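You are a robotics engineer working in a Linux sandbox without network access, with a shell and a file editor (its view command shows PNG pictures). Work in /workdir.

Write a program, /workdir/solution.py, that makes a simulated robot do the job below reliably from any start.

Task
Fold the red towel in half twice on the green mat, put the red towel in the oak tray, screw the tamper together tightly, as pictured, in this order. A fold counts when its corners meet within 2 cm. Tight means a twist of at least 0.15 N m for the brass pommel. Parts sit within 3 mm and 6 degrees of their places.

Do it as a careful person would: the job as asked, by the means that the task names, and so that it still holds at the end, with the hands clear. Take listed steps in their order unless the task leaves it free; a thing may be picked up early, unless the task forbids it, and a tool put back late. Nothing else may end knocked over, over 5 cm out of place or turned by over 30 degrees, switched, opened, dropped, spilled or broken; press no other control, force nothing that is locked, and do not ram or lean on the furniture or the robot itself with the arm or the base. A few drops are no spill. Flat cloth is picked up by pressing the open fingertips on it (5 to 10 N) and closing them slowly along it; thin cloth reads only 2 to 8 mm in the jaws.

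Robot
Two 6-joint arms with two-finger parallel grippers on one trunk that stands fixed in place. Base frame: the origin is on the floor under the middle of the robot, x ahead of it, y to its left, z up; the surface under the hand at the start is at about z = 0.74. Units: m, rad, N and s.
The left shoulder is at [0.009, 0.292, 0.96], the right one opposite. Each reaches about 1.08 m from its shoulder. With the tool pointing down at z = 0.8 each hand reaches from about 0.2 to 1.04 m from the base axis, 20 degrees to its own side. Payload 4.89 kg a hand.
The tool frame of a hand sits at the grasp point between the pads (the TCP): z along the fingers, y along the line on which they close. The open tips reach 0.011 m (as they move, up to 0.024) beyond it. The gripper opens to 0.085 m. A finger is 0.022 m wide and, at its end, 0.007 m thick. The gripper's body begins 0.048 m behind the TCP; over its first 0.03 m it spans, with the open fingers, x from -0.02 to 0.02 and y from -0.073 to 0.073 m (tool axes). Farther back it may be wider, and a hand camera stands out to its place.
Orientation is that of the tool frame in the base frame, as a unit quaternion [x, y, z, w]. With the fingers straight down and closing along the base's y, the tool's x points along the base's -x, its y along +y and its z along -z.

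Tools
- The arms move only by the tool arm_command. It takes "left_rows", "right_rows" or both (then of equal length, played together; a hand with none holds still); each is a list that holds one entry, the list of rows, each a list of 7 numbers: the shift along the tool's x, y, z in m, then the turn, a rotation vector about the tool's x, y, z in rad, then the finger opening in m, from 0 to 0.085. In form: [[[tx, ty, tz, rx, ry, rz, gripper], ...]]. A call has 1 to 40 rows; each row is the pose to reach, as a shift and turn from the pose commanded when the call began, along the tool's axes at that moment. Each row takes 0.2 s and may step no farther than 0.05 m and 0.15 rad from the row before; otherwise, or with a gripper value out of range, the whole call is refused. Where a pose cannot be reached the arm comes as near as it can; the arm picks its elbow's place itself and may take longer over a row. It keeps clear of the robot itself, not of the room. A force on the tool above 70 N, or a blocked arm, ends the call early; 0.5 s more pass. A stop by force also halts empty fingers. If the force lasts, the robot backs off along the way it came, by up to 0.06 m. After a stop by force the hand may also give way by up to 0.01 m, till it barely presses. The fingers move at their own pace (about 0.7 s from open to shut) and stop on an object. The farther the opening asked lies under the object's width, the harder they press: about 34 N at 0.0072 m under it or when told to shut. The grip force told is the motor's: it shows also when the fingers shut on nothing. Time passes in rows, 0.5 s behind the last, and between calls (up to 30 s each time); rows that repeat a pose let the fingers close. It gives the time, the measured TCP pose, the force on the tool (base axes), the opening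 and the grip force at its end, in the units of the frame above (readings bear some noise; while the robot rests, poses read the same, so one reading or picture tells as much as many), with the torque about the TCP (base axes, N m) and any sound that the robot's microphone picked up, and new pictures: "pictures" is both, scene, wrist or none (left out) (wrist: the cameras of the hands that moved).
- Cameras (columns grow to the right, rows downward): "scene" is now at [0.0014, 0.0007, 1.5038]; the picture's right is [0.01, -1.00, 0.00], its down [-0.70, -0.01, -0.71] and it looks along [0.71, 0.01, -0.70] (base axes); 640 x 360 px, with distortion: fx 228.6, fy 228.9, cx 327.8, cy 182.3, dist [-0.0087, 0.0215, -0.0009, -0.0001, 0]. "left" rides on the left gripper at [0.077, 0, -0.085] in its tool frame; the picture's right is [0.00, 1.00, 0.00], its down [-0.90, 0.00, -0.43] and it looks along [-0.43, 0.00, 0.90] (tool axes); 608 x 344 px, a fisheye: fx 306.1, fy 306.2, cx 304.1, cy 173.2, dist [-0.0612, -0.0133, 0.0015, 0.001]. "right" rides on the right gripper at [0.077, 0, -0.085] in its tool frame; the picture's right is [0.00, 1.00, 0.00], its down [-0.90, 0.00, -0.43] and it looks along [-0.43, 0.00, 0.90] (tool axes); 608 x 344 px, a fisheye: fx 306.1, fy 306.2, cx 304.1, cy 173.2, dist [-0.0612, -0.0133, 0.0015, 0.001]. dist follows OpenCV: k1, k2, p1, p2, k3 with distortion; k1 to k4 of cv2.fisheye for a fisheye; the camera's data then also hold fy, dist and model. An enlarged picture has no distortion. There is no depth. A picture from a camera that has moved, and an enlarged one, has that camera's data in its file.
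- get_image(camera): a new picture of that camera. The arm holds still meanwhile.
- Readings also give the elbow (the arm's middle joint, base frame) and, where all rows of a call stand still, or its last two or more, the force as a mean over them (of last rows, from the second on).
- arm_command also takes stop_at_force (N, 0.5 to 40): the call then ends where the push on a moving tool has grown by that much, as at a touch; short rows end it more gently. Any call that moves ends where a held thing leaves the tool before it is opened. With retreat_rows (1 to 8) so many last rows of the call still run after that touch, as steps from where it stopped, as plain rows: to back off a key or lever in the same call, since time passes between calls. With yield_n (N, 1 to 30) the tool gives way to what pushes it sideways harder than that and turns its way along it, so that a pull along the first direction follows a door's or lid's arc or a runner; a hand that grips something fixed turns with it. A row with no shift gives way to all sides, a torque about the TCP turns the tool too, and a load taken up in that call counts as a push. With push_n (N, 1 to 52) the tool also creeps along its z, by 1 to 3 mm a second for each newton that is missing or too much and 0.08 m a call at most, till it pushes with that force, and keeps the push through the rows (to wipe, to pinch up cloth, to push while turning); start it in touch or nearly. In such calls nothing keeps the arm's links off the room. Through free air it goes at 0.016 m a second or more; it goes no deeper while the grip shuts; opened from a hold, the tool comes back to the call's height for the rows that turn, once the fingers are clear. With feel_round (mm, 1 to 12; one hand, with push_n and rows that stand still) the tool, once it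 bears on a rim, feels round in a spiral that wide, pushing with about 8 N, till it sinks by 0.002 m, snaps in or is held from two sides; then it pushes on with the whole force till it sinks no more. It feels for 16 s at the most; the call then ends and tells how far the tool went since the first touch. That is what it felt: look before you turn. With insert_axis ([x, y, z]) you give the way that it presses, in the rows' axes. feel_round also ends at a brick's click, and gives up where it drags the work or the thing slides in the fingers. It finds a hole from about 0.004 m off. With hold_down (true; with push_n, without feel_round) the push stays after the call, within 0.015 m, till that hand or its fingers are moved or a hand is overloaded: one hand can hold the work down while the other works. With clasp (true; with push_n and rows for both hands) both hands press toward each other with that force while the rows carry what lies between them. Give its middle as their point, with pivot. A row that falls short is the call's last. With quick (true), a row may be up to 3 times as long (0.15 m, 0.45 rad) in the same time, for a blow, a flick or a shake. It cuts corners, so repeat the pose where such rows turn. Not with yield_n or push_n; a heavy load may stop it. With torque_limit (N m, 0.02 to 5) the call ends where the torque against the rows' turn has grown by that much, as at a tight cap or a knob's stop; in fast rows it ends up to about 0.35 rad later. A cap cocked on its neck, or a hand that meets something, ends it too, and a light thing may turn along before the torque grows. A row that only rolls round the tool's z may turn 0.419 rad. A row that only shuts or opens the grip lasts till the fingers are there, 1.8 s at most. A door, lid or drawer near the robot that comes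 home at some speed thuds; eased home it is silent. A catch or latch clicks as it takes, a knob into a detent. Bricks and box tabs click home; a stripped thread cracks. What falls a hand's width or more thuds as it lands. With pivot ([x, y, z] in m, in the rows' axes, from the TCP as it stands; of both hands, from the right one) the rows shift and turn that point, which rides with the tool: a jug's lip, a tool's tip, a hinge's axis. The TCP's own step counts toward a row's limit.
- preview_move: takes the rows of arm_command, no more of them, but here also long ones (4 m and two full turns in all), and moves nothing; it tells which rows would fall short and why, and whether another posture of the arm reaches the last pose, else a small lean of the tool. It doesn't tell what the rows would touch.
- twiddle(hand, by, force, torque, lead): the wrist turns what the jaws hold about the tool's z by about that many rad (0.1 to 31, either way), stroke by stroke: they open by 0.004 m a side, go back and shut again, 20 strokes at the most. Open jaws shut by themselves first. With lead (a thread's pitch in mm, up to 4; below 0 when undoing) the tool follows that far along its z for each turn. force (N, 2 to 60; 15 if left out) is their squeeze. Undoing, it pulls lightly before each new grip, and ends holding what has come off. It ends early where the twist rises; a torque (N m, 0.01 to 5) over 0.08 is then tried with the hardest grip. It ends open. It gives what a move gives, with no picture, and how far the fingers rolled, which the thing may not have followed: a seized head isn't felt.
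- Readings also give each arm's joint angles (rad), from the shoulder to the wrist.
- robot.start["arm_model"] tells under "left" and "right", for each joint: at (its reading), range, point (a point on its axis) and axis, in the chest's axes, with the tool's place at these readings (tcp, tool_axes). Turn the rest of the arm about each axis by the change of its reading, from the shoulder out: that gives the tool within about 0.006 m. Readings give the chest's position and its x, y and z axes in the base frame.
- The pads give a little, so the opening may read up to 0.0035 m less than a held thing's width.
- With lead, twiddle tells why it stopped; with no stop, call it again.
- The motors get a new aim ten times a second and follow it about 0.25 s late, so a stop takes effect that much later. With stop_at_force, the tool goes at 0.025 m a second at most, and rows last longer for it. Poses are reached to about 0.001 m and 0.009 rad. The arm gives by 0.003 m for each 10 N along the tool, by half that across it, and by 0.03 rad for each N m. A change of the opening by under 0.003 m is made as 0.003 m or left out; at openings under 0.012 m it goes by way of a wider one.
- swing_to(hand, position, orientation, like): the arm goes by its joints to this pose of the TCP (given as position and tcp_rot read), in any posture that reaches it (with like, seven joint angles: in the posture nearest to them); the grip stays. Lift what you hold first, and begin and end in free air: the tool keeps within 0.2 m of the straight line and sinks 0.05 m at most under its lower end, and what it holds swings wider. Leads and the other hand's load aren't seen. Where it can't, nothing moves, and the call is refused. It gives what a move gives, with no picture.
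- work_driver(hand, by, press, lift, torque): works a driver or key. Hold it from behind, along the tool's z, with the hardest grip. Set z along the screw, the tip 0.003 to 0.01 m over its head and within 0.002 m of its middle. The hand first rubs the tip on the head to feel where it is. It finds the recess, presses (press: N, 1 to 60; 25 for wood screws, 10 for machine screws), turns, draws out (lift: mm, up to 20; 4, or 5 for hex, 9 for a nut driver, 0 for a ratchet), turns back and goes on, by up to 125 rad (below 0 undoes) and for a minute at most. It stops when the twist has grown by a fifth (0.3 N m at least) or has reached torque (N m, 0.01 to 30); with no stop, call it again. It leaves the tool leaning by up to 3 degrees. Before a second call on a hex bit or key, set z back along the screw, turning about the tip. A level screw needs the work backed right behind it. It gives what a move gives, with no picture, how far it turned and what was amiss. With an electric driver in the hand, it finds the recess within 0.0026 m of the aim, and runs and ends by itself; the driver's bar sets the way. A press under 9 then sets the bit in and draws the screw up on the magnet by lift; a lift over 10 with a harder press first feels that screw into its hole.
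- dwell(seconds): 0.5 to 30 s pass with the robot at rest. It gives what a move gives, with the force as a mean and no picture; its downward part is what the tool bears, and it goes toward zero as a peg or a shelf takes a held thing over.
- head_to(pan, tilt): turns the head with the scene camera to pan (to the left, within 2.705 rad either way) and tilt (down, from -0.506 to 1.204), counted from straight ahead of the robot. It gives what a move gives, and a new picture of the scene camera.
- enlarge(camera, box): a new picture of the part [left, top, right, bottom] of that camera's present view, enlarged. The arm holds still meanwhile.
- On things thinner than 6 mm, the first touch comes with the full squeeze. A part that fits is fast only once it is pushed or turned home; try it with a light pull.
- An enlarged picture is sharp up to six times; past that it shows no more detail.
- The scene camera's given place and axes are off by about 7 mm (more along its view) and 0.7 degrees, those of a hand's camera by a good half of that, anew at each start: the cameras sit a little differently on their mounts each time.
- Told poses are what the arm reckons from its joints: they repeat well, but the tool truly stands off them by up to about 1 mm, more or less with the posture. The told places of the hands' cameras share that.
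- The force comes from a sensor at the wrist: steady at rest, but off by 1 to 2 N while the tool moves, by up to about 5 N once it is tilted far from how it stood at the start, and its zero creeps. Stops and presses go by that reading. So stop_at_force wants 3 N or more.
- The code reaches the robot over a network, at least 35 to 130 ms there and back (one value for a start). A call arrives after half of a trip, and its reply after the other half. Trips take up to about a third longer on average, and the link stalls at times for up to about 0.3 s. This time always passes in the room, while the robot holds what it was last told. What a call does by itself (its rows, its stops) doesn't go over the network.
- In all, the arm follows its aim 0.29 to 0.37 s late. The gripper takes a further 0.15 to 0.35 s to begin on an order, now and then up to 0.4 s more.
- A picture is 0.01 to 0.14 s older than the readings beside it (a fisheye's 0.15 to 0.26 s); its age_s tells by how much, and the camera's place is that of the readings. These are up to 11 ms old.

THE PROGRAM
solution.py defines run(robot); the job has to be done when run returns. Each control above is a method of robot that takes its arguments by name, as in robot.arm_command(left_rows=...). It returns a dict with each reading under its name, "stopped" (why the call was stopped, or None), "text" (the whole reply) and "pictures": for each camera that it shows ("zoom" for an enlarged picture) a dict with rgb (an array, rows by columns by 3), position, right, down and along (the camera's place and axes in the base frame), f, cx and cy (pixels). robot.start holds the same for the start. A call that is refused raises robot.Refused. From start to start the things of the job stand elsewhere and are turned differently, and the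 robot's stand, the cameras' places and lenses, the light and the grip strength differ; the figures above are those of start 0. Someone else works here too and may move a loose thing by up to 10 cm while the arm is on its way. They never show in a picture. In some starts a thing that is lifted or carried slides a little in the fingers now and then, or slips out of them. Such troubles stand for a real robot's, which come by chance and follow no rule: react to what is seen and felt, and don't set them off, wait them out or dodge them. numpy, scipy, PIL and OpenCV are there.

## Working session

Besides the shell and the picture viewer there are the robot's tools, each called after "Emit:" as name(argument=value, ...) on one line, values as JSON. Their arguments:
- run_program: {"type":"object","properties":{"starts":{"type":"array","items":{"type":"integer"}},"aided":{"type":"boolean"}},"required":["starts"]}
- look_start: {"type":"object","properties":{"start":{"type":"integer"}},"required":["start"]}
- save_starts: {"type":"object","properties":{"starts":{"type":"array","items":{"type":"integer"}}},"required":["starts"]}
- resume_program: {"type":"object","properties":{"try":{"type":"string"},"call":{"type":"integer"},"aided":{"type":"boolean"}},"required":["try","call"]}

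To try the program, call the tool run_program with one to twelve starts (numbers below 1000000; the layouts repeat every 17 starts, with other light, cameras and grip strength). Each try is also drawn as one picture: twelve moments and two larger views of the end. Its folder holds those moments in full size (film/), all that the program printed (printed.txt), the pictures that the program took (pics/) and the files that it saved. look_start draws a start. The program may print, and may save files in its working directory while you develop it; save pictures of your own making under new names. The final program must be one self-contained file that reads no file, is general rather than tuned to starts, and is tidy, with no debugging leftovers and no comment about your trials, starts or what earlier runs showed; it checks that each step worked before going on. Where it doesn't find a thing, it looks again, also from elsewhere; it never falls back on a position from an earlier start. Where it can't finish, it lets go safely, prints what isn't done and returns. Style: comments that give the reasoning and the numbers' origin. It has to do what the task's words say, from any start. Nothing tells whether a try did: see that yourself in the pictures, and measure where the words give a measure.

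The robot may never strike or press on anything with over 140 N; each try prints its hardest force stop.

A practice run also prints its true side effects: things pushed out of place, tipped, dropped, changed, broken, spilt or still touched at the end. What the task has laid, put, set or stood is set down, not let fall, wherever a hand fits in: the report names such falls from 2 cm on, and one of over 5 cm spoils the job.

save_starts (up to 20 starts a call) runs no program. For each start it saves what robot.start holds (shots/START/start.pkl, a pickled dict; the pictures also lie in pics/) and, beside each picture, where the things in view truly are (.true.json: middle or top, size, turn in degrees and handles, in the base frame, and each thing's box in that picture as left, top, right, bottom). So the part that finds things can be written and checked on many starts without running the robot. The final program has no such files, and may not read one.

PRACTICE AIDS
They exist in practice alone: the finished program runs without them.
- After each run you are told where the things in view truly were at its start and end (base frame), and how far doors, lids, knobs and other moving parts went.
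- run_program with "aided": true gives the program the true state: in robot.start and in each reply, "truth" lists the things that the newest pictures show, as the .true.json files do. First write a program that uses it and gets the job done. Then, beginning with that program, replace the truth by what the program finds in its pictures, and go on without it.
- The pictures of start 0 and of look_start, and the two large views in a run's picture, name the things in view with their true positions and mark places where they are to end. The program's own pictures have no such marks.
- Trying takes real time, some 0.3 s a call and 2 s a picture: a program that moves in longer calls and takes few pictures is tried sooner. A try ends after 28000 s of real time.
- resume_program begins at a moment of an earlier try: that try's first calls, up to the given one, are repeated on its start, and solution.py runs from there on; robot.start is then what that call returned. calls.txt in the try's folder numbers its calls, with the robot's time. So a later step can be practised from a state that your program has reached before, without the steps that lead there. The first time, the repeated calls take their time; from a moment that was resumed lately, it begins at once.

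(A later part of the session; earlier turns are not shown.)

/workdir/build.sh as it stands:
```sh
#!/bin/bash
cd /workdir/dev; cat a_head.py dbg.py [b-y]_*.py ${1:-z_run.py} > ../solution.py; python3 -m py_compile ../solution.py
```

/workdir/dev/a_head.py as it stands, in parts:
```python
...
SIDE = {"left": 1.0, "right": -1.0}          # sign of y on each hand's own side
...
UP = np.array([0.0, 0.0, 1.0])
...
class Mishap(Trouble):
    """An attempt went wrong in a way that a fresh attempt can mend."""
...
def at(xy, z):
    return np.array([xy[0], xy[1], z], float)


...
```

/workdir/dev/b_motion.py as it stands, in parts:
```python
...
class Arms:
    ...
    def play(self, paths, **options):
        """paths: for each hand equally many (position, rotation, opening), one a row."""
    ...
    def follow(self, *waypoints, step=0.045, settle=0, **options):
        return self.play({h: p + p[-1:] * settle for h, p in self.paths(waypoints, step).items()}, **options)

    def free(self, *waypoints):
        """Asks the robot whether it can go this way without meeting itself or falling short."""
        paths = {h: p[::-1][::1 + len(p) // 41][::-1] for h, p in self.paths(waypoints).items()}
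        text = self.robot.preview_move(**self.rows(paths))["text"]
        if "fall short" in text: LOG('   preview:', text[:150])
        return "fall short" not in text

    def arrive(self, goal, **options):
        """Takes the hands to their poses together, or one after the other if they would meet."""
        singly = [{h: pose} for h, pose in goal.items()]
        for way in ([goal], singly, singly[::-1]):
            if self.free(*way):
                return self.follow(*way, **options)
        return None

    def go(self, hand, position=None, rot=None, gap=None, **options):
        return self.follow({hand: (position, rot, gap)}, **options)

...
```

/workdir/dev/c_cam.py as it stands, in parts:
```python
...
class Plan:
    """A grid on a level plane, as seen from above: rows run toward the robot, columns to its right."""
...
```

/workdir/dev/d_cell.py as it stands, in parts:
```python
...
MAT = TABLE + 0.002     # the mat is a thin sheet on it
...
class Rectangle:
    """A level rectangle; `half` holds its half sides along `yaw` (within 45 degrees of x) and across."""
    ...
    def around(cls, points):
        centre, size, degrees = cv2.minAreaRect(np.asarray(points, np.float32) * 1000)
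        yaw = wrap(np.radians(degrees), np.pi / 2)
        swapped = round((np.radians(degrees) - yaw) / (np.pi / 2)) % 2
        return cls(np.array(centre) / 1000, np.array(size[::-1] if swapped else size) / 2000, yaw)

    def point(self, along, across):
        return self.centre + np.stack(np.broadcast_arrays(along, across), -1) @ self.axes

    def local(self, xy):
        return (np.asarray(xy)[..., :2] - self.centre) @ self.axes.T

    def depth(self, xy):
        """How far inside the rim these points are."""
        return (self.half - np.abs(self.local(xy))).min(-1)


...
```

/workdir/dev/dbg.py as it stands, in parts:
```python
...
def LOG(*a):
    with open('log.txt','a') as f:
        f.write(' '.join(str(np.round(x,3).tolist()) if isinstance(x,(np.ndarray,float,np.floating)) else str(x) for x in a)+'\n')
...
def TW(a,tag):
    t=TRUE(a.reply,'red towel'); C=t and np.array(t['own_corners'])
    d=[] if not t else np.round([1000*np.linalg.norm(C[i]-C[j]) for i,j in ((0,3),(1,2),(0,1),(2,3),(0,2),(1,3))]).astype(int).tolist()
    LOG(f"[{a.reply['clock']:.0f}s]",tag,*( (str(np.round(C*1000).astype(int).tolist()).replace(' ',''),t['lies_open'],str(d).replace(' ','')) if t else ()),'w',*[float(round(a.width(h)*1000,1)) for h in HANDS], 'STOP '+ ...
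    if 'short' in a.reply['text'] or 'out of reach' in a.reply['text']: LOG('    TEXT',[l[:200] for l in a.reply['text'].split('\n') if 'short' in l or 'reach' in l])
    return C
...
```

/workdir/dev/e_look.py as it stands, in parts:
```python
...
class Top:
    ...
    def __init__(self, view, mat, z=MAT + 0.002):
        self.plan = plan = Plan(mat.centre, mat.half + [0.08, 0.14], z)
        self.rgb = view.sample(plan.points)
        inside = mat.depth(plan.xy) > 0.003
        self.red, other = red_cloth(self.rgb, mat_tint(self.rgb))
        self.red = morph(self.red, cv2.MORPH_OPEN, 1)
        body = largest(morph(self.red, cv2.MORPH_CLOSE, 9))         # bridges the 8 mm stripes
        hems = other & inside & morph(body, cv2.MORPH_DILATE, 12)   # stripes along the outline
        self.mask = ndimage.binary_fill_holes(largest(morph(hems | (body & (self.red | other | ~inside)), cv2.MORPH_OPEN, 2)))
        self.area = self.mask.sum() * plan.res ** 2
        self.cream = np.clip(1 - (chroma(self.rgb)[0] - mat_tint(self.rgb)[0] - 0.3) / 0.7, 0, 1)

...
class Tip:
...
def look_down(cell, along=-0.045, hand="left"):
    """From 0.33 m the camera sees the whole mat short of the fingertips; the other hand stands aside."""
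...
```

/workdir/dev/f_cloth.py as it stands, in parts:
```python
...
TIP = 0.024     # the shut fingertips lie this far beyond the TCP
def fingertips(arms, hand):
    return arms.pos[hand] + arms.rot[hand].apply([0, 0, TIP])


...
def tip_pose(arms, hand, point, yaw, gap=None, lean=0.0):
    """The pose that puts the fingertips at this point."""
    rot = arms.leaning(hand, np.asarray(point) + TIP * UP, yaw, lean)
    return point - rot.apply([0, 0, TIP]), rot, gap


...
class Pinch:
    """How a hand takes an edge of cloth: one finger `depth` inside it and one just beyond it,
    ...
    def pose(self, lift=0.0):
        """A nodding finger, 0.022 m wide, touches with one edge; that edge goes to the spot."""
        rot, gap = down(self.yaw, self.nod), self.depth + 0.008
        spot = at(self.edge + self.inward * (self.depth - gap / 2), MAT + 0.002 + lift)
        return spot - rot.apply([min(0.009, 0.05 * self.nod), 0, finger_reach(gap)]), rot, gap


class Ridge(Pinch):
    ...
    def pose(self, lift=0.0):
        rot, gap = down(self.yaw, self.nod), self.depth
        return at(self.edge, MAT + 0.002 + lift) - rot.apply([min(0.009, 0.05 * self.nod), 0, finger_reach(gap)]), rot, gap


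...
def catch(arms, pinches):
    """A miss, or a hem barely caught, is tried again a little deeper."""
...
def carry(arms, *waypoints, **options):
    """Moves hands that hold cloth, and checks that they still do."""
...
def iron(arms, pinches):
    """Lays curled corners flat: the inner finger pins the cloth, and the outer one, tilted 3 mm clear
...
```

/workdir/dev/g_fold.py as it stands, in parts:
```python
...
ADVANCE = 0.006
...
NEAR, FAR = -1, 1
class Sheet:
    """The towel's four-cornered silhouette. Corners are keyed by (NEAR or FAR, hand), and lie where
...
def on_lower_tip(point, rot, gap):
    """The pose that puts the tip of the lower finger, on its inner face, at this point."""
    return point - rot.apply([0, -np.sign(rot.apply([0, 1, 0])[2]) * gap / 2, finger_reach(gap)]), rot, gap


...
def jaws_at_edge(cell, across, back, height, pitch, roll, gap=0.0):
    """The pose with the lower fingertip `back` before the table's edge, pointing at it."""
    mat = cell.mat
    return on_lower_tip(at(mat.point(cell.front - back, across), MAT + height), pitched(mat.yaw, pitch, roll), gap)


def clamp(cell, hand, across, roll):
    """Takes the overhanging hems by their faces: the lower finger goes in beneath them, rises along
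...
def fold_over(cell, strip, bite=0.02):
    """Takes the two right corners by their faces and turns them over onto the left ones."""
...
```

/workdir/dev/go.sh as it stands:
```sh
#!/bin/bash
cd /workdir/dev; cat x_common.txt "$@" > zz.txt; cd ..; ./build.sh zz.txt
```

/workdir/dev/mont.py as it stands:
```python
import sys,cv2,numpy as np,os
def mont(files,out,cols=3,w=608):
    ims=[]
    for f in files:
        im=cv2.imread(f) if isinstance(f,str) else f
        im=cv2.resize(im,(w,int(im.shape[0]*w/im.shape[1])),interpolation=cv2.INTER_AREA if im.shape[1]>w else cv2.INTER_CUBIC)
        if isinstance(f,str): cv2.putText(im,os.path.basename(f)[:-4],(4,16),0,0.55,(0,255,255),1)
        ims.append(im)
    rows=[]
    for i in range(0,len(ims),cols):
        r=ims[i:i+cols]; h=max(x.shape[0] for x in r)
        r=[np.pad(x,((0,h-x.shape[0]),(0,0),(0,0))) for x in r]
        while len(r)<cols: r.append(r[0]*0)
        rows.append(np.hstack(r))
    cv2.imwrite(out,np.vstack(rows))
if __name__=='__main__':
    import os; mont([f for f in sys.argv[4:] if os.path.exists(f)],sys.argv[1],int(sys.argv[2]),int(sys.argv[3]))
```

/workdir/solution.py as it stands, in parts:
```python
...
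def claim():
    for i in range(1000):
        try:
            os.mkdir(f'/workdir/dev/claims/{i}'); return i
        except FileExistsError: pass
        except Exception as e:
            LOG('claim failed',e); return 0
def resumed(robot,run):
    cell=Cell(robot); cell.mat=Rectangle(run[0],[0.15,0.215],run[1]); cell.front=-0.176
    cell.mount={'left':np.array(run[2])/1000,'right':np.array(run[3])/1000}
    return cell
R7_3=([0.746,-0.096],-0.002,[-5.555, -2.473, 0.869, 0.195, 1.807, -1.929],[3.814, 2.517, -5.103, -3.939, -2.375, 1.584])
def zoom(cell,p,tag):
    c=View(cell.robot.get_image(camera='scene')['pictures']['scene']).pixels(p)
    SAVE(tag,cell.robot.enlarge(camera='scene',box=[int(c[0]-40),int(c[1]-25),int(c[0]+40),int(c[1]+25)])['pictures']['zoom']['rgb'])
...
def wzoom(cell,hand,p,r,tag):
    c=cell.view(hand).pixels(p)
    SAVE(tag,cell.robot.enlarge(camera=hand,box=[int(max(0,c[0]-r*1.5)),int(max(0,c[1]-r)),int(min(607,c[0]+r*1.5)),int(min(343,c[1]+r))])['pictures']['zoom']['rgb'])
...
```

```bash
cd /workdir/dev; cat g_fold.py; echo ------; cat x_common.txt; echo -----; cat exp12.txt; echo ----; cat z_run.py; cat tools.py
```

```text
# ---------------------------------------------------------------------------- folding
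#
# A pinch from above takes one layer only. So the first fold ends with the two left corners standing
# out over the table's edge, where a hand can take both by their faces for the second fold.

OVERHANG = 0.014    # enough for a bite of 2 cm, too little to hang down
ADVANCE = 0.006
SKEW = 0.18         # the towel lies turned by this much, which keeps the rest of it on the mat
NEAR, FAR = -1, 1


class Sheet:
    """The towel's four-cornered silhouette. Corners are keyed by (NEAR or FAR, hand), and lie where
    straight lines through the outline, 3 to 9 cm from the corner, meet."""

    def __init__(self, top):
        outline = top.outline()
        self.top, self.box, self.corners, self.blunt = top, Rectangle.around(outline), {}, {}
        for key in itertools.product((NEAR, FAR), HANDS):
            signs = np.array([key[0], SIDE[key[1]]])
            inside, lines = self.box.half - self.box.local(outline) * signs, []
            for axis in (0, 1):
                hem = inside[(np.abs(inside[:, 1 - axis] - 0.06) < 0.03) & (inside[:, axis] < 0.04)]
                lines.append(np.polyfit(hem[:, 1 - axis], hem[:, axis], 1) if len(hem) > 20 else np.zeros(2))
            meet = np.linalg.solve([[1, -lines[0][0]], [-lines[1][0], 1]], [lines[0][1], lines[1][1]])
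            self.corners[key] = self.box.point(*((self.box.half - meet) * signs))
            self.blunt[key] = np.linalg.norm(outline - self.corners[key], axis=1).min()
        LOG('  sheet', self.box.half * 2, self.box.yaw, *[x for k in self.corners for x in (self.corners[k], int(self.blunt[k] * 1000))])

    def hems(self, end, hand):
        """From that corner along the short hem and along the long one."""
        return self.box.axes * [[-end], [-SIDE[hand]]]

    def pinches(self, arms, end, depth):
        return [Pinch(arms, h, Tip(self.corners[end, h], unit(self.hems(end, h).sum(0))), SIDE[h] * self.box.axes[1], depth)
                for h in HANDS]

    def insets(self):
        """For each corner of the open towel, how far its hems are from their first stripes: 1 or 8 mm
        for a long hem, 14 or 23 mm for a short one. A hem's two ends are averaged."""
        usual = np.array([0.004, 0.019])
        seen = {key: usual + wrap(self.top.stripes(xy, self.hems(*key))[1] - usual, PLAID) for key, xy in self.corners.items()}
        return {(end, h): np.clip([np.mean([seen[end, o][0] for o in HANDS]), np.mean([seen[o, h][1] for o in (NEAR, FAR)])],
                                  usual - 0.005, usual + 0.005) for end, h in seen}


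def on_lower_tip(point, rot, gap):
    """The pose that puts the tip of the lower finger, on its inner face, at this point."""
    return point - rot.apply([0, -np.sign(rot.apply([0, 1, 0])[2]) * gap / 2, finger_reach(gap)]), rot, gap


def pitched(yaw, pitch, roll):
    """Fingers pointing toward `yaw` and `pitch` below level. At a roll of +-90 degrees they are one above
    the other, with the camera to their right or left."""
    return Rot.from_rotvec(yaw * UP) * Rot.from_rotvec([0, pitch - np.pi / 2, 0]) * down(roll)


def flattest(arms, poses):
    """The least pitch at which the wrists can take these poses."""
    for pitch in np.arange(0.45, 1.0, 0.05):
        if all(arms.model[h].reaches(*pose[:2]) for both in poses(pitch) for h, pose in both.items()):
            break
    return pitch


def slide(cell, moves):
    """Presses shut fingertips on the cloth and draws its uppermost layer along: {hand: (spot, shift)}."""
    arms = cell.arms

    def hands(k, height):
        """The cloth stays behind the fingertip by 3 mm and a tenth of the way."""
        return {h: tip_pose(arms, h, at(spot + k * (1.1 * shift + min(0.003, np.linalg.norm(shift)) * unit(shift)), MAT + height),
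                            cell.mat.yaw - SIDE[h] * np.pi / 2, 0) for h, (spot, shift) in moves.items()}

    arms.arrive(hands(0, 0.05))
    arms.follow(hands(0, 0.005), settle=1)
    paths = arms.paths([hands(1, 0.005)], 0.008)
    arms.play({h: [hands(0, 0.005)[h]] * 4 + path + path[-1:] for h, path in paths.items()}, push_n=5)
    TW(arms, 'slid')
    arms.follow({h: (arms.pos[h] + 0.05 * UP, None, None) for h in moves})


def spot_inside(cell, corner, hems, shift):
    """A place to press on near this corner that stays on the table while it is shifted."""
    spot = corner + np.array([0.04, 0.033]) @ hems
    return spot + hems[0] * max(0, cell.front + 0.012 - cell.mat.local([spot, spot + 1.1 * shift])[:, 0].min())


def smooth_corners(cell, sheet):
    """A corner that has been pinched stays curled, which would spoil the fold by up to 2 cm."""
    curled = [[p for p in sheet.pinches(cell.arms, end, 0.04) if sheet.blunt[end, p.hand] > 0.002 or end == FAR] for end in (NEAR, FAR)]
    for pinches in filter(None, curled):
        iron(cell.arms, pinches)
    return Sheet(look_down(cell, -0.07)) if any(curled) else sheet


def fold_hanging(cell, sheet):
    """Lifts the towel by the middles of its long hems, so that its halves hang together, turns it to face
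    the robot, and draws it onto the mat. Then lays it again with the short hems just over the table's edge."""
    arms, mat, axes = cell.arms, cell.mat, sheet.box.axes
    ridges = [Ridge(arms, h, Tip((sheet.corners[end, "left"] + sheet.corners[end, "right"]) / 2 - end * 0.009 * axes[0], axes[1]),
                    -axes[0], 0.04) for h, end in zip(HANDS, (FAR, NEAR))]
    LOG('  ridges', [(round(p.yaw, 2), round(p.nod, 2), round(p.cost, 2)) for p in ridges])
    if not (arms.arrive({p.hand: p.pose(0.06) for p in ridges}) and catch(arms, ridges)):
        raise Mishap("the towel's hems were not caught")
    half, (along, across) = span(arms) / 2, mat.local((fingertips(arms, "left") + fingertips(arms, "right")) / 2)

    def hands(along, height, across=0.02, turned=1.0):
        angle = sheet.box.yaw + turned * (mat.yaw + np.pi / 2 - sheet.box.yaw)
        return {p.hand: tip_pose(arms, p.hand, at(mat.point(along, across) + SIDE[p.hand] * half * bearing(angle), MAT + height),
                                 p.yaw + angle - sheet.box.yaw) for p in ridges}

    def drape(end):
        carry(arms, hands(before, 0.2), hands(before, 0.1), hands(cell.front + 0.04, 0.045), hands(end - 0.03, 0.02), hands(end, 0.008),
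              step=0.025, settle=1)

    before = cell.front - 0.04
    path = [hands(along - 0.02, 0.21, across, 0), hands(-0.1, 0.22, across, 0.33), hands(-0.14, 0.22, turned=0.67), hands(before, 0.22)]
    LOG('  free', arms.free(*path))
    carry(arms, {h: (arms.pos[h] + 0.05 * UP, None, None) for h in HANDS}, *path, step=0.03)
    half += 0.012
    arms.follow(hands(before, 0.22), step=0.004, stop_at_force=3)
    half = span(arms) / 2 - 0.001
    TW(arms, 'taut')
    drape(-mat.half[0] + LONG / 2)
    TW(arms, 'on mat')
    carry(arms, hands(-0.01, 0.1), hands(cell.front + 0.05, 0.19), step=0.03)
    drape(cell.front - OVERHANG + LONG / 2 - 0.014)
    TW(arms, 'laid')
    let_go(arms, HANDS)


def jaws_at_edge(cell, across, back, height, pitch, roll, gap=0.0):
    """The pose with the lower fingertip `back` before the table's edge, pointing at it."""
    mat = cell.mat
    return on_lower_tip(at(mat.point(cell.front - back, across), MAT + height), pitched(mat.yaw, pitch, roll), gap)


def clamp(cell, hand, across, roll):
    """Takes the overhanging hems by their faces: the lower finger goes in beneath them, rises along
    the table's edge to scoop up what droops, and slides in under them before the upper one shuts."""
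    arms = cell.arms

    def jaws(back, height, pitch, gap):
        return {hand: jaws_at_edge(cell, across, back, height, pitch, roll, gap)}

    low = flattest(arms, lambda pitch: [jaws(0.05, -0.03, pitch, 0.05), jaws(-ADVANCE, 0.007, pitch, 0)])
    LOG('  pitch', low)
    arms.arrive(jaws(0.06, 0.05, low + 0.2, 0.05))
    arms.follow(jaws(0.05, -0.03, low, 0.05), jaws(0.003, -0.03, low, 0.05), jaws(0.003, -0.004, low, 0.05), step=0.025)
    arms.follow(jaws(0.003, 0.007, low, 0.05), jaws(-ADVANCE, 0.007, low, 0.05), step=0.006)
    arms.follow(jaws(-ADVANCE, 0.007, low, 0), step=0.007, settle=5)
    TW(arms, 'clamped')
    return low


def fold_over(cell, strip, bite=0.02):
    """Takes the two right corners by their faces and turns them over onto the left ones."""
    arms, mat, axes = cell.arms, cell.mat, strip.box.axes
    start, end = (mat.local(strip.corners[NEAR, h])[1] - SIDE[h] * bite for h in ("right", "left"))
    end -= 0.008
    pitch = clamp(cell, "right", start, -np.pi / 2)
    far = Pinch(arms, "left", Tip(strip.corners[FAR, "right"] - 0.012 * axes[0], axes[1]), axes[0], 0.034)
    LOG('  far', far.yaw, far.nod)
    if not (arms.arrive({"left": far.pose(0.06)}) and catch(arms, [far])):
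        raise Mishap("the far corner was not caught")
    held, rot, flap = fingertips(arms, "left")[:2], arms.rot["left"], (end - start) / 2
    goal = strip.corners[FAR, "left"] - 0.012 * axes[0] - 0.02 * axes[1]

    def hands(k, height, turned, back=0.0, gap=0.0):
        return {"right": jaws_at_edge(cell, start + k * (end - start), back - ADVANCE, height, pitch, (turned - 0.5) * np.pi, gap),
                "left": (at(held + k * (goal - held), MAT + height + back) - rot.apply([0, 0, TIP]), rot, gap)}

    path = [hands(k, rise * flap + 0.012, turned) for k, rise, turned in (
        (0.05, 0.25, 0.15), (0.25, 0.65, 0.35), (0.5, 0.75, 0.55), (0.75, 0.6, 0.8), (0.95, 0.18, 1), (1, 0, 1))]
    LOG('  free', arms.free(*path))
    carry(arms, *path, step=0.025, settle=1)
    TW(arms, 'over'); LOG(arms.force('right'))
    arms.follow(hands(1, 0.012, 1, 0, 0.022), step=0.005, settle=2)
    TW(arms, 'open')
    arms.follow(hands(1, 0.012, 1, 0.04, 0.022), step=0.01)
    arms.follow(hands(1, 0.08, 1, 0.06, 0.022))
    TW(arms, 'free')


def carry_to_tray(cell, packet, tray, inset=0.04):
    """Takes all four hems by their faces, and lays the towel in the tray with its creases at the far end."""
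    arms, mat = cell.arms, cell.mat
    hems = {h: mat.local(packet.corners[NEAR, h])[1] for h in HANDS}
    across = hems["left"] - inset
    pitch = clamp(cell, "left", across, np.pi / 2)
    off = across - (hems["left"] + hems["right"]) / 2

    def hand(along, height, pitch, gap=0):
        return {"left": on_lower_tip(at(tray.point(along, off), TABLE + 0.006 + height), pitched(tray.yaw, pitch, np.pi / 2), gap)}

    carry(arms, *[{"left": jaws_at_edge(cell, across, back, height, tilt, np.pi / 2)} for back, height, tilt in (
        (-0.02, 0.06, pitch), (-0.07, 0.14, 0.8), (-0.14, 0.22, 1.1))], hand(0.08, 0.22, 1.1), step=0.025, settle=2)
    TW(arms, 'over tray'); zoom(cell, fingertips(arms, 'left') - 0.08 * UP, 'hang')
    carry(arms, hand(0.08, 0.16, 1.1), hand(0.035, 0.1, 1.0), hand(-0.03, 0.045, 0.9), hand(-0.072, 0.014, 0.85), step=0.02, settle=1)
    TW(arms, 'in tray'); LOG(arms.force('left'))
    arms.follow(hand(-0.072, 0.014, 0.85, 0.025), step=0.012, settle=2)
    TW(arms, 'open'); LOG(arms.force('left'))
    arms.follow(hand(-0.1, 0.04, 0.85, 0.025), hand(-0.12, 0.12, 1.1, 0.025), step=0.015)
    TW(arms, 'free')
------
import os
def claim():
    for i in range(1000):
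        try:
            os.mkdir(f'/workdir/dev/claims/{i}'); return i
        except FileExistsError: pass
        except Exception as e:
            LOG('claim failed',e); return 0
def resumed(robot,run):
    cell=Cell(robot); cell.mat=Rectangle(run[0],[0.15,0.215],run[1]); cell.front=-0.176
    cell.mount={'left':np.array(run[2])/1000,'right':np.array(run[3])/1000}
    return cell
R7_3=([0.746,-0.096],-0.002,[-5.555, -2.473, 0.869, 0.195, 1.807, -1.929],[3.814, 2.517, -5.103, -3.939, -2.375, 1.584])
def zoom(cell,p,tag):
    c=View(cell.robot.get_image(camera='scene')['pictures']['scene']).pixels(p)
    SAVE(tag,cell.robot.enlarge(camera='scene',box=[int(c[0]-40),int(c[1]-25),int(c[0]+40),int(c[1]+25)])['pictures']['zoom']['rgb'])
def pat(cell,hand,xy,push=5):
    arms=cell.arms; p,R,_=tip_pose(arms,hand,at(xy,MAT+0.004),0)
    arms.follow({hand:(p+0.04*UP,R,0)},{hand:(p,R,0)},settle=1)
    arms.play({hand:[(p,R,0)]*4},push_n=push); TW(arms,'pat')
    arms.go(hand,p+0.04*UP,settle=3); TW(arms,'patted')
def from_log(robot,run):
    import re
    L=open(f'/workdir/runs/{run}/log.txt').read(); f=lambda key:[float(x) for x in re.findall(r'-?\d+\.?\d*(?:e-?\d+)?',re.search('^'+key+r' (.*?)( true.*)?$',L,re.M).group(1))]
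    m,k=f('mat'),f('mount')
    return resumed(robot,(m[:2],m[4],k[:6],k[6:]))
def wzoom(cell,hand,p,r,tag):
    c=cell.view(hand).pixels(p)
    SAVE(tag,cell.robot.enlarge(camera=hand,box=[int(max(0,c[0]-r*1.5)),int(max(0,c[1]-r)),int(min(607,c[0]+r*1.5)),int(min(343,c[1]+r))])['pictures']['zoom']['rgb'])
def side(cell,p,yaw,tag,hand='left',r=70):
    arms=cell.arms; rot=pitched(yaw,0.75,0); q=at(p-0.11*bearing(yaw),MAT+0.045)
    arms.follow({hand:(q+0.08*UP,rot,0.085)},{hand:(q,rot,0.085)},settle=2); wzoom(cell,hand,at(p,MAT),r,tag); arms.go(hand,q+0.1*UP)
-----
def run(robot):
    cell=resumed(robot,R7_3); arms=cell.arms
    fold_hanging(cell,Sheet(look_down(cell,-0.08)))
    strip=Sheet(look_down(cell,-0.1)); zoom(cell,at(strip.box.centre,MAT),'z')
    fold_over(cell,strip)
    packet=Sheet(look_down(cell,-0.1)); zoom(cell,at(packet.box.centre,MAT),'z')
    tray=Rectangle([0.723,0.239],[0.108,0.08],np.radians(-1))
    carry_to_tray(cell,packet,tray)
    arms.go('left',*arms.pose('left',at(tray.centre-[0.03,0],MAT+0.25),0,0.085),settle=2); SAVE('z',cell.view('left').rgb); TW(arms,'end')
    zoom(cell,at(tray.centre,MAT),'z')
----


def run(robot):
    cell = Cell(robot)
    TW(cell.arms, 'start')
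    cell.survey()
    try:
        top, box = spread(cell, np.random.default_rng(0))
        fold_lengthwise(cell, top, box)
        top = look_down(cell)
        fold_across(cell, top, Rectangle.around(top.outline()))
        top = look_down(cell)
        t = TRUE(robot.start, 'towel tray')
        carry_to_tray(cell, top, Rectangle.around(top.outline()), Rectangle(t['top'][:2], [0.108, 0.08], wrap(np.radians(t['yaw']), np.pi / 2)))
    except Trouble as trouble:
        print(trouble)
import json,glob,sys,re,pickle,os
def LOG(*a): print(*[np.round(x,4).tolist() if isinstance(x,(np.ndarray,float,np.floating)) else x for x in a])
def SAVE(*a): pass
def TW(*a): pass
def TRUE(*a): pass
exec(''.join(open(f).read() for f in sorted(glob.glob('/workdir/dev/[a-y]_*.py'))))
sys.path.insert(0,'/workdir/dev')
from mont import mont
def loadpic(f):
    d=json.load(open(f[:-3]+'json')); d['rgb']=cv2.imread(f)[...,::-1].copy(); return d
def loadtop(f):
    d=eval(open(f[:-3]+'txt').read()); mat=Rectangle(*d['mat'])
    class V:
        def sample(s,p): return cv2.imread(f)[...,::-1].copy()
    top=Top(V(),mat); top.C=None if d['C'] is None else np.array(d['C']); top.mat=mat
    return top
def drawtop(top,pts=()):
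    im=top.rgb.copy(); P=lambda xy: tuple(int(round(v)) for v in top.plan.to_cell(xy))
    cv2.drawContours(im,cv2.findContours(top.mask.astype(np.uint8),0,1)[0],-1,(255,255,0),1)
    if top.C is not None:
        for c in top.C: cv2.circle(im,P(c),2,(0,0,255),-1)
    for p in pts: cv2.circle(im,P(p),4,(0,255,255),1)
    return im[...,::-1].copy()
```

View /workdir/start0/pics/000_scene.png

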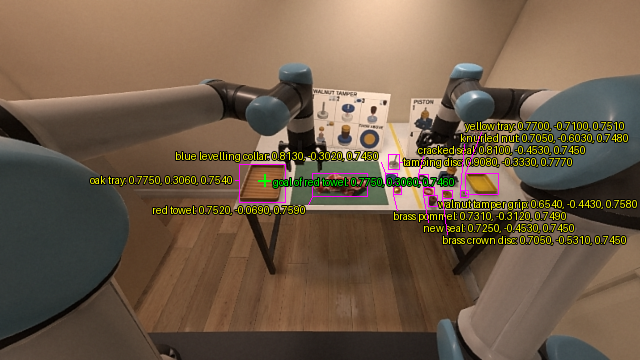

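```bash
cd /workdir; ls runs | tail -8; ls runs/057_start3; cat runs/057_start3/log.txt; grep -n "" runs/057_start3/calls.txt | sed -n 44,110p | cut -c1-110
```

```text
050_start3
051_start3
052_start3
053_start3
054_start3
055_start3
056_start3
057_start3
calls.txt
d001_top.jpg
d002_top.jpg
d003_z.jpg
d004_top.jpg
d005_z.jpg
d006_hang.jpg
d007_z.jpg
d008_z.jpg
film
film.png
k001.png
k001.txt
k002.png
k002.txt
k004.png
k004.txt
log.txt
pics
printed.txt
solution.py
[91s] look [[863,91,747],[865,-248,753],[638,-275,743],[618,80,743]] 0.98 [245,229,339,356,430,411] w 85.2 39.9 
  sheet [0.254, 0.362] 0.038 [0.621, 0.08] 0 [0.637, -0.276] 2 [0.867, 0.093] 0 [0.883, -0.264] 12
  ridges [(np.float64(0.04), np.float64(0.21), np.float64(0.42)), (np.float64(0.04), np.float64(0.0), np.float64(0.0))]
[96s] down [[863,91,747],[865,-248,753],[638,-275,743],[618,80,743]] 0.98 [245,229,339,356,430,411] w 39.9 39.9 
[105s] shut [[862,78,746],[866,-237,753],[633,-263,743],[618,67,743]] 0.94 [244,235,315,330,411,392] w 4.4 3.2 
[108s] up [[863,76,745],[866,-237,753],[633,-261,743],[617,66,743]] 0.92 [246,234,313,327,408,392] w 1.5 2.7 
  free True
[114s] taut [[512,33,801],[539,23,810],[530,-204,796],[529,-206,799]] 0.05 [240,228,30,4,238,229] w 1.5 2.7 STOP stopped in row 4 (left hand): the force on the tool changed by as much as was asked; the commanded p
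[118s] on mat [[616,37,751],[614,38,743],[611,-208,744],[612,-208,745]] 0.49 [245,246,8,1,245,246] w 1.5 2.7 
[126s] laid [[560,36,747],[562,36,736],[557,-209,740],[558,-208,742]] 0.5 [244,245,11,2,245,244] w 1.5 2.7 
[131s] look [[559,36,747],[562,36,735],[557,-209,740],[558,-208,742]] 0.52 [244,245,12,2,245,244] w 84.8 39.9 
  sheet [0.183, 0.255] -0.007 [0.559, 0.036] 3 [0.557, -0.2] 0 [0.74, 0.038] 0 [0.739, -0.214] 2
  pitch 0.45
[142s] clamped [[559,36,747],[562,36,735],[559,-205,756],[560,-204,758]] 0.51 [240,242,12,2,241,241] w 84.8 2.4 
  far -2.948 0.0
[148s] down [[560,36,747],[562,36,735],[558,-205,756],[559,-204,758]] 0.51 [240,242,12,2,241,241] w 42.3 2.4 
[151s] shut [[568,30,747],[565,35,739],[559,-205,757],[560,-205,758]] 0.48 [235,241,10,1,235,241] w 3.6 2.4 
[152s] up [[568,31,747],[565,35,739],[559,-205,757],[561,-205,758]] 0.48 [236,241,9,2,236,241] w 3.6 2.4 
  free True
[158s] over [[568,35,748],[565,36,739],[566,33,770],[562,31,762]] 0.22 [16,31,10,9,22,24] w 3.6 2.4 
[4.1, 0.0, 1.8]
[160s] open [[568,35,747],[565,36,739],[574,58,749],[568,50,744]] 0.25 [15,26,9,11,24,15] w 21.6 21.6 
[163s] free [[567,35,743],[565,37,741],[570,58,747],[567,52,741]] 0.27 [17,22,3,9,24,15] w 21.6 21.6 
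[168s] look [[567,35,743],[565,37,741],[570,58,747],[567,52,741]] 0.27 [17,22,3,9,24,15] w 85.2 40.5 
  sheet [0.183, 0.138] -0.037 [0.569, 0.054] 2 [0.555, -0.069] 4 [0.748, 0.061] 17 [0.736, -0.08] 2
  pitch 0.45
[179s] clamped [[568,34,753],[566,34,753],[567,57,754],[566,53,751]] 0.27 [19,23,2,5,23,19] w 4.1 40.5 
[184s] over tray [[800,277,973],[798,278,975],[803,301,976],[802,297,974]] 0.08 [20,24,3,5,24,19] w 4.1 40.5 
[189s] in tray [[644,282,767],[642,283,768],[646,306,769],[644,301,766]] 0.26 [19,23,2,6,24,18] w 4.1 40.5 
[2.5, 0.7, -1.8]
[190s] open [[646,281,769],[642,282,770],[644,304,767],[643,300,767]] 0.25 [19,22,4,4,23,18] w 25.2 40.5 
[1.84, 0.46, -2.38]
[193s] free [[639,284,749],[628,282,747],[640,305,748],[640,302,747]] 0.27 [18,26,11,3,21,23] w 25.2 40.5 
[196s] end [[639,284,749],[628,282,747],[640,305,748],[640,302,747]] 0.27 [18,26,11,3,21,23] w 84.8 40.5 
44:44 89.5 s get_image
45:45 89.6 s preview_move
46:46 90.7 s arm_command
47:47 90.8 s get_image
48:48 91.0 s preview_move
49:49 94.3 s arm_command
50:50 95.6 s arm_command
51:51 105.1 s arm_command
52:52 107.8 s arm_command
53:53 107.9 s preview_move
54:54 112.8 s arm_command
55:55 114.2 s arm_command
56:56 118.5 s arm_command
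57:57 121.0 s arm_command
58:58 125.6 s arm_command
59:59 127.1 s arm_command
60:60 128.2 s arm_command
61:61 128.3 s preview_move
62:62 131.4 s arm_command
63:63 131.5 s get_image
64:64 131.7 s get_image
65:65 131.7 s enlarge
66:66 131.8 s preview_move
67:67 135.1 s arm_command
68:68 137.4 s arm_command
69:69 139.0 s arm_command
70:70 141.5 s arm_command
71:71 141.6 s preview_move
72:72 146.5 s arm_command
73:73 147.8 s arm_command
74:74 151.2 s arm_command
75:75 152.3 s arm_command
76:76 152.3 s preview_move
77:77 158.5 s arm_command
78:78 160.5 s arm_command
79:79 162.2 s arm_command
80:80 163.3 s arm_command
81:81 163.4 s preview_move
82:82 168.5 s arm_command
83:83 168.6 s get_image
84:84 168.8 s get_image
85:85 168.8 s enlarge
86:86 168.9 s preview_move
87:87 172.2 s arm_command
88:88 174.6 s arm_command
89:89 176.1 s arm_command
90:90 178.6 s arm_command
91:91 184.5 s arm_command
92:92 184.6 s get_image
93:93 184.7 s enlarge
94:94 188.6 s arm_command
95:95 190.1 s arm_command
96:96 192.6 s arm_command
97:97 196.2 s arm_command
98:98 196.2 s get_image
99:99 196.3 s get_image
100:100 196.4 s enlarge
```

```bash
cd /workdir/dev; cp g_fold.py old/g_fold_v5.py; cat > exp13.txt <<'EOF'
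def fold_over2(cell, strip, v, bite=0.02):
    arms, mat, axes = cell.arms, cell.mat, strip.box.axes
    start, end = -0.209+0.096+bite, 0.036+0.096-bite
    pitch = clamp(cell, "right", start, -np.pi / 2)
    far = Pinch(arms, "left", Tip(strip.corners[FAR, "right"] - 0.012 * axes[0], axes[1]), axes[0], 0.034)
    if not (arms.arrive({"left": far.pose(0.06)}) and catch(arms, [far])):
        raise Mishap("the far corner was not caught")
    held, rot, flap = fingertips(arms, "left")[:2], arms.rot["left"], (end - start) / 2
    goal = strip.corners[FAR, "left"] - 0.012 * axes[0] - 0.028 * axes[1]
    end -= 0.008
    def hands(k, height, turned, back=0.0, gap=0.0):
        return {"right": jaws_at_edge(cell, start + k * (end - start), back - ADVANCE, height, pitch, (turned - 0.5) * np.pi, gap),
                "left": (at(held + k * (goal - held), MAT + height + back) - rot.apply([0, 0, TIP]), rot, gap)}
    path = [hands(*p) for p in ((0.0,0.02,0.1),(0.1,0.04,0.45),(0.3,0.05,0.85),(0.6,0.045,1),(0.85,0.035,1),(1,0.012,1))]
    LOG('  free', arms.free(*path))
    carry(arms, *path[:4], step=0.025); zoom(cell,at(strip.box.centre,MAT),'z')
    carry(arms, *path[4:], step=0.025, settle=1)
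    TW(arms, 'over'); zoom(cell,at(strip.box.centre,MAT),'z')
    arms.follow({'left':hands(1, 0.012, 1, 0, 0.022)['left']}, settle=2)
    arms.follow({'left':hands(1, 0.08, 1, 0, 0.022)['left']})
    TW(arms, 'left open'); zoom(cell,at(strip.box.centre,MAT),'z')
    if v==1:
        for along in (0.1,0.04):
            xy=mat.point(cell.front+along,(start+end)/2+0.012)
            p,R,_=tip_pose(arms,'left',at(xy,MAT+0.008),-np.pi/2-0.8,0)
            arms.follow({'left':(p+0.05*UP,R,0)},{'left':(p,R,0)},settle=1)
            arms.play({'left':[(p,R,0)]*4},push_n=5); TW(arms,'pat')
            arms.go('left',p+0.05*UP)
    arms.follow({'right':hands(1, 0.012, 1, 0, 0.022)['right']}, step=0.005, settle=2)
    TW(arms, 'open')
    arms.follow({'right':hands(1, 0.012, 1, 0.04, 0.022)['right']}, step=0.01)
    arms.follow({'right':hands(1, 0.08, 1, 0.06, 0.022)['right']})
    TW(arms, 'free'); zoom(cell,at(strip.box.centre,MAT),'z')
def run(robot):
    cell=resumed(robot,R7_3); arms=cell.arms; v=claim(); LOG('variant',v)
    strip=Sheet(look_down(cell,-0.1))
    fold_over2(cell,strip,v)
    packet=Sheet(look_down(cell,-0.1))
EOF
rm -rf claims/*; ./go.sh exp13.txt
```

```text
(no output)
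```

Emit:
resume_program(try="runs/057_start3", call=62, aided=true)

```text
start 3: the program ran to its end; ended at 174 s after 32 calls; force stops 0; side effects: none; picture: runs/058_start3/film.png
truly, at the start (base frame, m): red towel middle [0.783, -0.088, 0.763], its own corners [[0.728, -0.098, 0.743], [0.813, -0.185, 0.749], [0.817, -0.104, 0.795], [0.804, 0.027, 0.743]], 25% lying open; green mat top [0.745, -0.095, 0.742], turned -90.0 degrees; towel tray top [0.723, 0.239, 0.746], turned -91.0 degrees; tamping disc middle [1.057, -0.33, 0.777], turned -48.0 degrees; blue levelling collar middle [0.655, -0.357, 0.745], turned 100.0 degrees; walnut tamper grip middle [0.827, -0.474, 0.758], turned -178.0 degrees; brass pommel middle [0.758, -0.362, 0.749], turned -57.0 degrees; new seal middle [0.675, -0.503, 0.745], turned -90.0 degrees; brass crown disc middle [0.655, -0.581, 0.745], turned -90.0 degrees; knurled nut middle [0.655, -0.653, 0.748], turned -90.0 degrees; cracked seal middle [0.76, -0.503, 0.745], turned -90.0 degrees; oak tray middle [0.723, 0.239, 0.754], turned -91.0 degrees; yellow tray middle [0.72, -0.76, 0.751], turned -90.0 degrees
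truly, at the end (base frame, m): red towel middle [0.646, -0.021, 0.747], its own corners [[0.568, 0.034, 0.746], [0.565, 0.034, 0.74], [0.556, 0.03, 0.746], [0.555, 0.025, 0.745]], 25% lying open; green mat top [0.745, -0.095, 0.742], turned -90.0 degrees; towel tray top [0.723, 0.239, 0.746], turned -91.0 degrees; tamping disc middle [1.057, -0.33, 0.777], turned -48.0 degrees; blue levelling collar middle [0.655, -0.357, 0.745], turned 100.0 degrees; walnut tamper grip middle [0.827, -0.474, 0.758], turned -178.0 degrees; brass pommel middle [0.758, -0.362, 0.749], turned -57.0 degrees; new seal middle [0.675, -0.503, 0.745], turned -90.0 degrees; cracked seal middle [0.76, -0.503, 0.745], turned -90.0 degrees; brass crown disc middle [0.655, -0.581, 0.745], turned -90.0 degrees; knurled nut middle [0.655, -0.653, 0.748], turned -90.0 degrees; yellow tray middle [0.72, -0.76, 0.751], turned -90.0 degrees; leaflet middle [1.009, -0.67, 0.873], turned -90.0 degrees
```

```bash
cd /workdir; cat runs/058*/log.txt; python3 dev/mont.py m.png 3 400 runs/058*/d*.jpg
```

```text
variant 0
[133s] look [[559,36,747],[562,36,735],[557,-209,740],[558,-208,742]] 0.52 [244,245,12,2,245,244] w 84.8 39.9 
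  sheet [0.183, 0.254] -0.008 [0.56, 0.036] 2 [0.557, -0.199] 0 [0.741, 0.038] 1 [0.74, -0.214] 3
  pitch 0.45
[143s] clamped [[560,36,747],[562,36,735],[559,-204,757],[559,-204,758]] 0.51 [240,241,12,1,240,241] w 84.8 2.4 
[149s] down [[560,36,747],[562,36,735],[559,-204,757],[559,-204,758]] 0.51 [240,241,12,1,240,241] w 42.3 2.4 
[152s] shut [[569,32,748],[566,35,740],[559,-204,757],[559,-204,758]] 0.48 [236,240,9,1,236,240] w 4.4 2.4 
[154s] up [[569,32,748],[566,35,740],[559,-204,757],[559,-204,758]] 0.48 [236,240,9,1,236,240] w 2.7 2.4 
  free True
[162s] over [[568,34,749],[566,33,739],[561,29,763],[560,22,762]] 0.23 [19,25,10,7,16,26] w 3.2 2.7 
[164s] left open [[568,34,749],[566,33,739],[559,29,762],[558,22,762]] 0.25 [20,24,10,7,17,27] w 21.9 2.4 
[166s] open [[568,34,748],[565,33,739],[559,29,764],[559,22,765]] 0.25 [23,26,10,7,19,29] w 21.9 21.6 
[169s] free [[568,34,746],[565,34,740],[556,30,746],[555,25,745]] 0.25 [16,12,7,5,13,14] w 21.9 21.6 
[174s] look [[568,34,746],[565,34,740],[556,30,746],[555,25,745]] 0.25 [16,12,7,5,13,14] w 85.2 40.5 
  sheet [0.189, 0.129] 0.05 [0.559, 0.024] 0 [0.563, -0.082] 2 [0.748, 0.051] 21 [0.741, -0.076] 0
```

View /workdir/m.png

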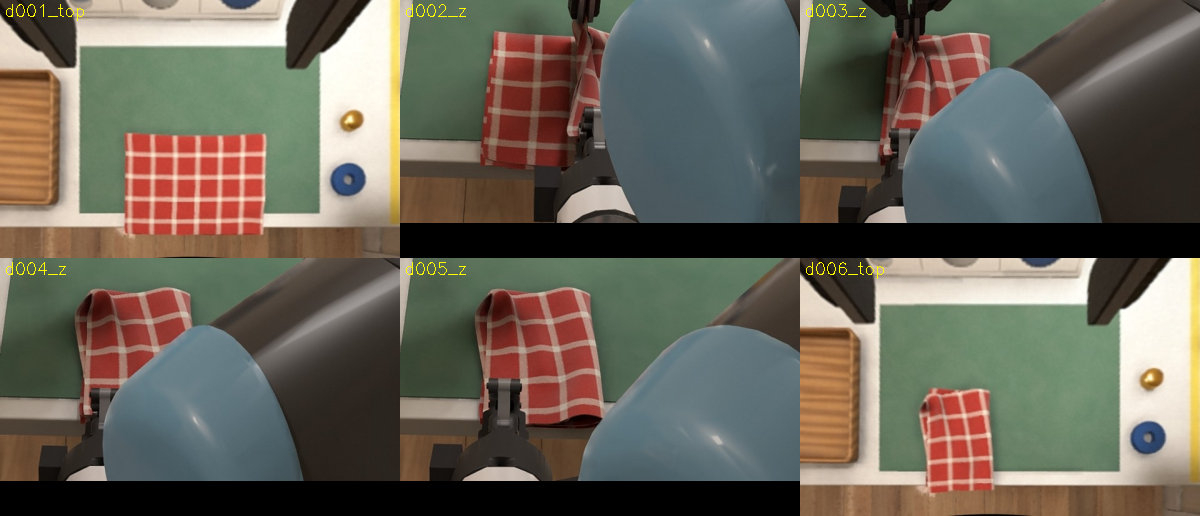

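```bash
cd /workdir/dev; python3 - <<'EOF'
s=open('g_fold.py').read()
a=s.index('def fold_over('); b=s.index('def carry_to_tray')
new='''def fold_over(cell, strip, bite=0.02):
    """Turns the right half over onto the left one. The right hand has the two corners by their faces, the left
    one the end of the first crease. They stay low, so that the cloth rolls over without a kink."""
    arms, mat, axes = cell.arms, cell.mat, strip.box.axes
    start, end = (mat.local(strip.corners[NEAR, h])[1] - SIDE[h] * bite for h in ("right", "left"))
    end -= 0.004
    pitch = clamp(cell, "right", start, -np.pi / 2)
    far = Pinch(arms, "left", Tip(strip.corners[FAR, "right"] - 0.012 * axes[0], axes[1]), axes[0], 0.034)
    LOG('  far', far.yaw, far.nod)
    if not (arms.arrive({"left": far.pose(0.06)}) and catch(arms, [far])):
        raise Mishap("the far corner was not caught")
    held, upright = fingertips(arms, "left")[:2], arms.rot["left"]
    goal = strip.corners[FAR, "left"] - 0.012 * axes[0] - (far.depth - 0.002) * axes[1]

    def hands(k, height, turned, back=0.0, gap=0.0):
        lean = Rot.from_rotvec(-0.7 * k * at(axes[0], 0)) * upright
        spot = at(held + k * (goal - held) + back * axes[1], MAT + height + 0.4 * back)
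        return {"right": jaws_at_edge(cell, start + k * (end - start), back - ADVANCE - 0.004 * k, height, pitch, (turned - 0.5) * np.pi, gap),
                "left": on_lower_tip(spot, lean, gap)}

    path = [hands(*p) for p in ((0, 0.02, 0.1), (0.1, 0.04, 0.45), (0.3, 0.05, 0.85), (0.6, 0.045, 1), (0.85, 0.035, 1), (1, 0.012, 1))]
    LOG('  free', arms.free(*path))
    carry(arms, *path, step=0.025, settle=1)
    TW(arms, 'over'); zoom(cell, at(strip.box.centre, MAT), 'z')
    arms.follow(hands(1, 0.012, 1, 0, 0.022), step=0.005, settle=2)
    TW(arms, 'open')
    arms.follow(hands(1, 0.012, 1, 0.04, 0.022), step=0.01)
    arms.follow(hands(1, 0.08, 1, 0.06, 0.022))
    TW(arms, 'free'); zoom(cell, at(strip.box.centre, MAT), 'z')


'''
s=s[:a]+new+s[b:]
s=s.replace('''                hem = inside[(np.abs(inside[:, 1 - axis] - 0.06) < 0.03) & (inside[:, axis] < 0.04)]
''','''                near = (np.abs(inside[:, 1 - axis] - 0.065) < 0.035) & (inside[:, axis] < 0.04)
                hem = inside[near & on_mat if (near & on_mat).sum() > 30 else near]
''').replace('''        self.top, self.box, self.corners, self.blunt = top, Rectangle.around(outline), {}, {}
''','''        self.top, self.box, self.corners, self.blunt = top, Rectangle.around(outline), {}, {}
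        on_mat = top.mat.depth(outline) > 0.01      # on the white table a cream hem does not show
''')
open('g_fold.py','w').write(s)
s=open('e_look.py').read()
s=s.replace("self.plan = plan = Plan(mat.centre, mat.half + [0.08, 0.14], z)","self.mat, self.plan = mat, Plan(mat.centre, mat.half + [0.08, 0.14], z)\n        plan = self.plan")
open('e_look.py','w').write(s)
EOF
cat > exp13.txt <<'EOF'
def run(robot):
    cell=resumed(robot,R7_3); arms=cell.arms
    strip=Sheet(look_down(cell,-0.1))
    fold_over(cell,strip)
    packet=Sheet(look_down(cell,-0.1)); wzoom(cell,'left',at(packet.box.centre,MAT),75,'w')
    axes=strip.box.axes
    iron(arms,[Pinch(arms,'left',Tip(strip.corners[FAR,'left']-0.015*axes[0],-axes[1]),-axes[0],0.04)])
    packet=Sheet(look_down(cell,-0.1)); wzoom(cell,'left',at(packet.box.centre,MAT),75,'w'); zoom(cell, at(strip.box.centre, MAT), 'z')
EOF
./go.sh exp13.txt; ls ../runs/*/k*.png | wc -l; ls ../runs/*/k*.png | cut -d/ -f3 | uniq -c | tr '\n' ' '
```

```text
152
      7 007_start0       5 007_start1       5 007_start2       5 007_start3       5 007_start4       7 007_start5       5 007_start6       5 007_start7       2 015_start3       2 017_start3       2 018_start3       2 019_start3       2 020_start3       2 021_start3       3 022_start3       3 023_start3       3 024_start3       2 025_start3       1 026_start3       2 027_start3       2 028_start3       2 029_start3       4 030_start3       4 031_start3       4 032_start3       4 033_start3       6 034_start3       9 035_start3       7 036_start3       7 037_start3       4 038_start3       3 039_start3       4 050_start3       4 051_start3       3 052_start3       4 053_start3       2 054_start3       2 055_start3       2 056_start3       3 057_start3       2 058_start3 
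```

Emit:
resume_program(try="runs/057_start3", call=62, aided=true)

```text
start 3: the program ran to its end; ended at 182 s after 39 calls; force stops 0; side effects: none; picture: runs/059_start3/film.png
truly, at the start (base frame, m): red towel middle [0.783, -0.088, 0.763], its own corners [[0.728, -0.098, 0.743], [0.813, -0.185, 0.749], [0.817, -0.104, 0.795], [0.804, 0.027, 0.743]], 25% lying open; green mat top [0.745, -0.095, 0.742], turned -90.0 degrees; towel tray top [0.723, 0.239, 0.746], turned -91.0 degrees; tamping disc middle [1.057, -0.33, 0.777], turned -48.0 degrees; blue levelling collar middle [0.655, -0.357, 0.745], turned 100.0 degrees; walnut tamper grip middle [0.827, -0.474, 0.758], turned -178.0 degrees; brass pommel middle [0.758, -0.362, 0.749], turned -57.0 degrees; new seal middle [0.675, -0.503, 0.745], turned -90.0 degrees; brass crown disc middle [0.655, -0.581, 0.745], turned -90.0 degrees; knurled nut middle [0.655, -0.653, 0.748], turned -90.0 degrees; cracked seal middle [0.76, -0.503, 0.745], turned -90.0 degrees; oak tray middle [0.723, 0.239, 0.754], turned -91.0 degrees; yellow tray middle [0.72, -0.76, 0.751], turned -90.0 degrees
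truly, at the end (base frame, m): red towel middle [0.648, -0.021, 0.747], its own corners [[0.568, 0.032, 0.743], [0.564, 0.034, 0.74], [0.567, 0.038, 0.746], [0.564, 0.039, 0.744]], 26% lying open; green mat top [0.745, -0.095, 0.742], turned -90.0 degrees; towel tray top [0.723, 0.239, 0.746], turned -91.0 degrees; tamping disc middle [1.057, -0.33, 0.777], turned -48.0 degrees; blue levelling collar middle [0.655, -0.357, 0.745], turned 100.0 degrees; walnut tamper grip middle [0.827, -0.474, 0.758], turned -178.0 degrees; brass pommel middle [0.758, -0.362, 0.749], turned -57.0 degrees; new seal middle [0.675, -0.503, 0.745], turned -90.0 degrees; cracked seal middle [0.76, -0.503, 0.745], turned -90.0 degrees; brass crown disc middle [0.655, -0.581, 0.745], turned -90.0 degrees; knurled nut middle [0.655, -0.653, 0.748], turned -90.0 degrees; yellow tray middle [0.72, -0.76, 0.751], turned -90.0 degrees; leaflet middle [1.009, -0.67, 0.873], turned -90.0 degrees
```

```bash
cd /workdir; cat runs/059*/log.txt; python3 dev/mont.py m.png 3 400 runs/059*/d*_[zw].jpg
```

```text
[133s] look [[559,36,747],[562,36,735],[557,-209,740],[558,-208,742]] 0.52 [244,245,12,2,245,244] w 84.8 39.9 
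  sheet [0.183, 0.255] -0.009 [0.559, 0.04] 5 [0.558, -0.21] 7 [0.741, 0.037] 1 [0.739, -0.214] 3
  pitch 0.45
[143s] clamped [[560,36,747],[562,36,735],[558,-205,757],[559,-204,758]] 0.51 [240,242,12,2,241,241] w 84.8 2.4 
  far -2.95 0.0
[149s] down [[560,36,747],[562,36,735],[558,-204,757],[559,-204,758]] 0.51 [240,241,12,1,240,241] w 42.3 2.4 
[152s] shut [[569,31,748],[566,35,740],[559,-204,757],[559,-203,758]] 0.48 [234,240,9,1,235,239] w 3.2 2.4 
[154s] up [[569,31,748],[566,35,739],[559,-204,757],[559,-203,758]] 0.48 [234,240,10,1,235,239] w 3.2 2.4 
  free True
[160s] over [[568,31,745],[565,33,739],[564,33,762],[563,26,762]] 0.24 [18,23,7,7,18,24] w 3.2 2.4 
[162s] open [[568,31,747],[565,33,739],[577,42,755],[569,37,758]] 0.25 [13,22,9,10,16,20] w 21.9 21.6 
[165s] free [[567,32,745],[564,34,740],[573,42,747],[564,38,746]] 0.26 [7,14,6,10,12,7] w 21.9 21.6 
[170s] look [[567,32,745],[564,34,740],[573,42,747],[564,38,746]] 0.26 [7,14,6,10,12,7] w 85.2 40.5 
  sheet [0.186, 0.13] 0.0 [0.567, 0.038] 4 [0.56, -0.081] 11 [0.744, 0.049] 17 [0.741, -0.082] 2
[179s] ironed [[568,32,743],[564,34,740],[567,38,746],[564,39,744]] 0.26 [8,8,5,4,7,6] w 69.5 40.5 
[181s] look [[568,32,743],[564,34,740],[567,38,746],[564,39,744]] 0.26 [8,8,5,4,7,6] w 85.2 40.5 
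  sheet [0.186, 0.129] -0.0 [0.568, 0.04] 5 [0.558, -0.083] 10 [0.745, 0.046] 9 [0.74, -0.083] 1
```

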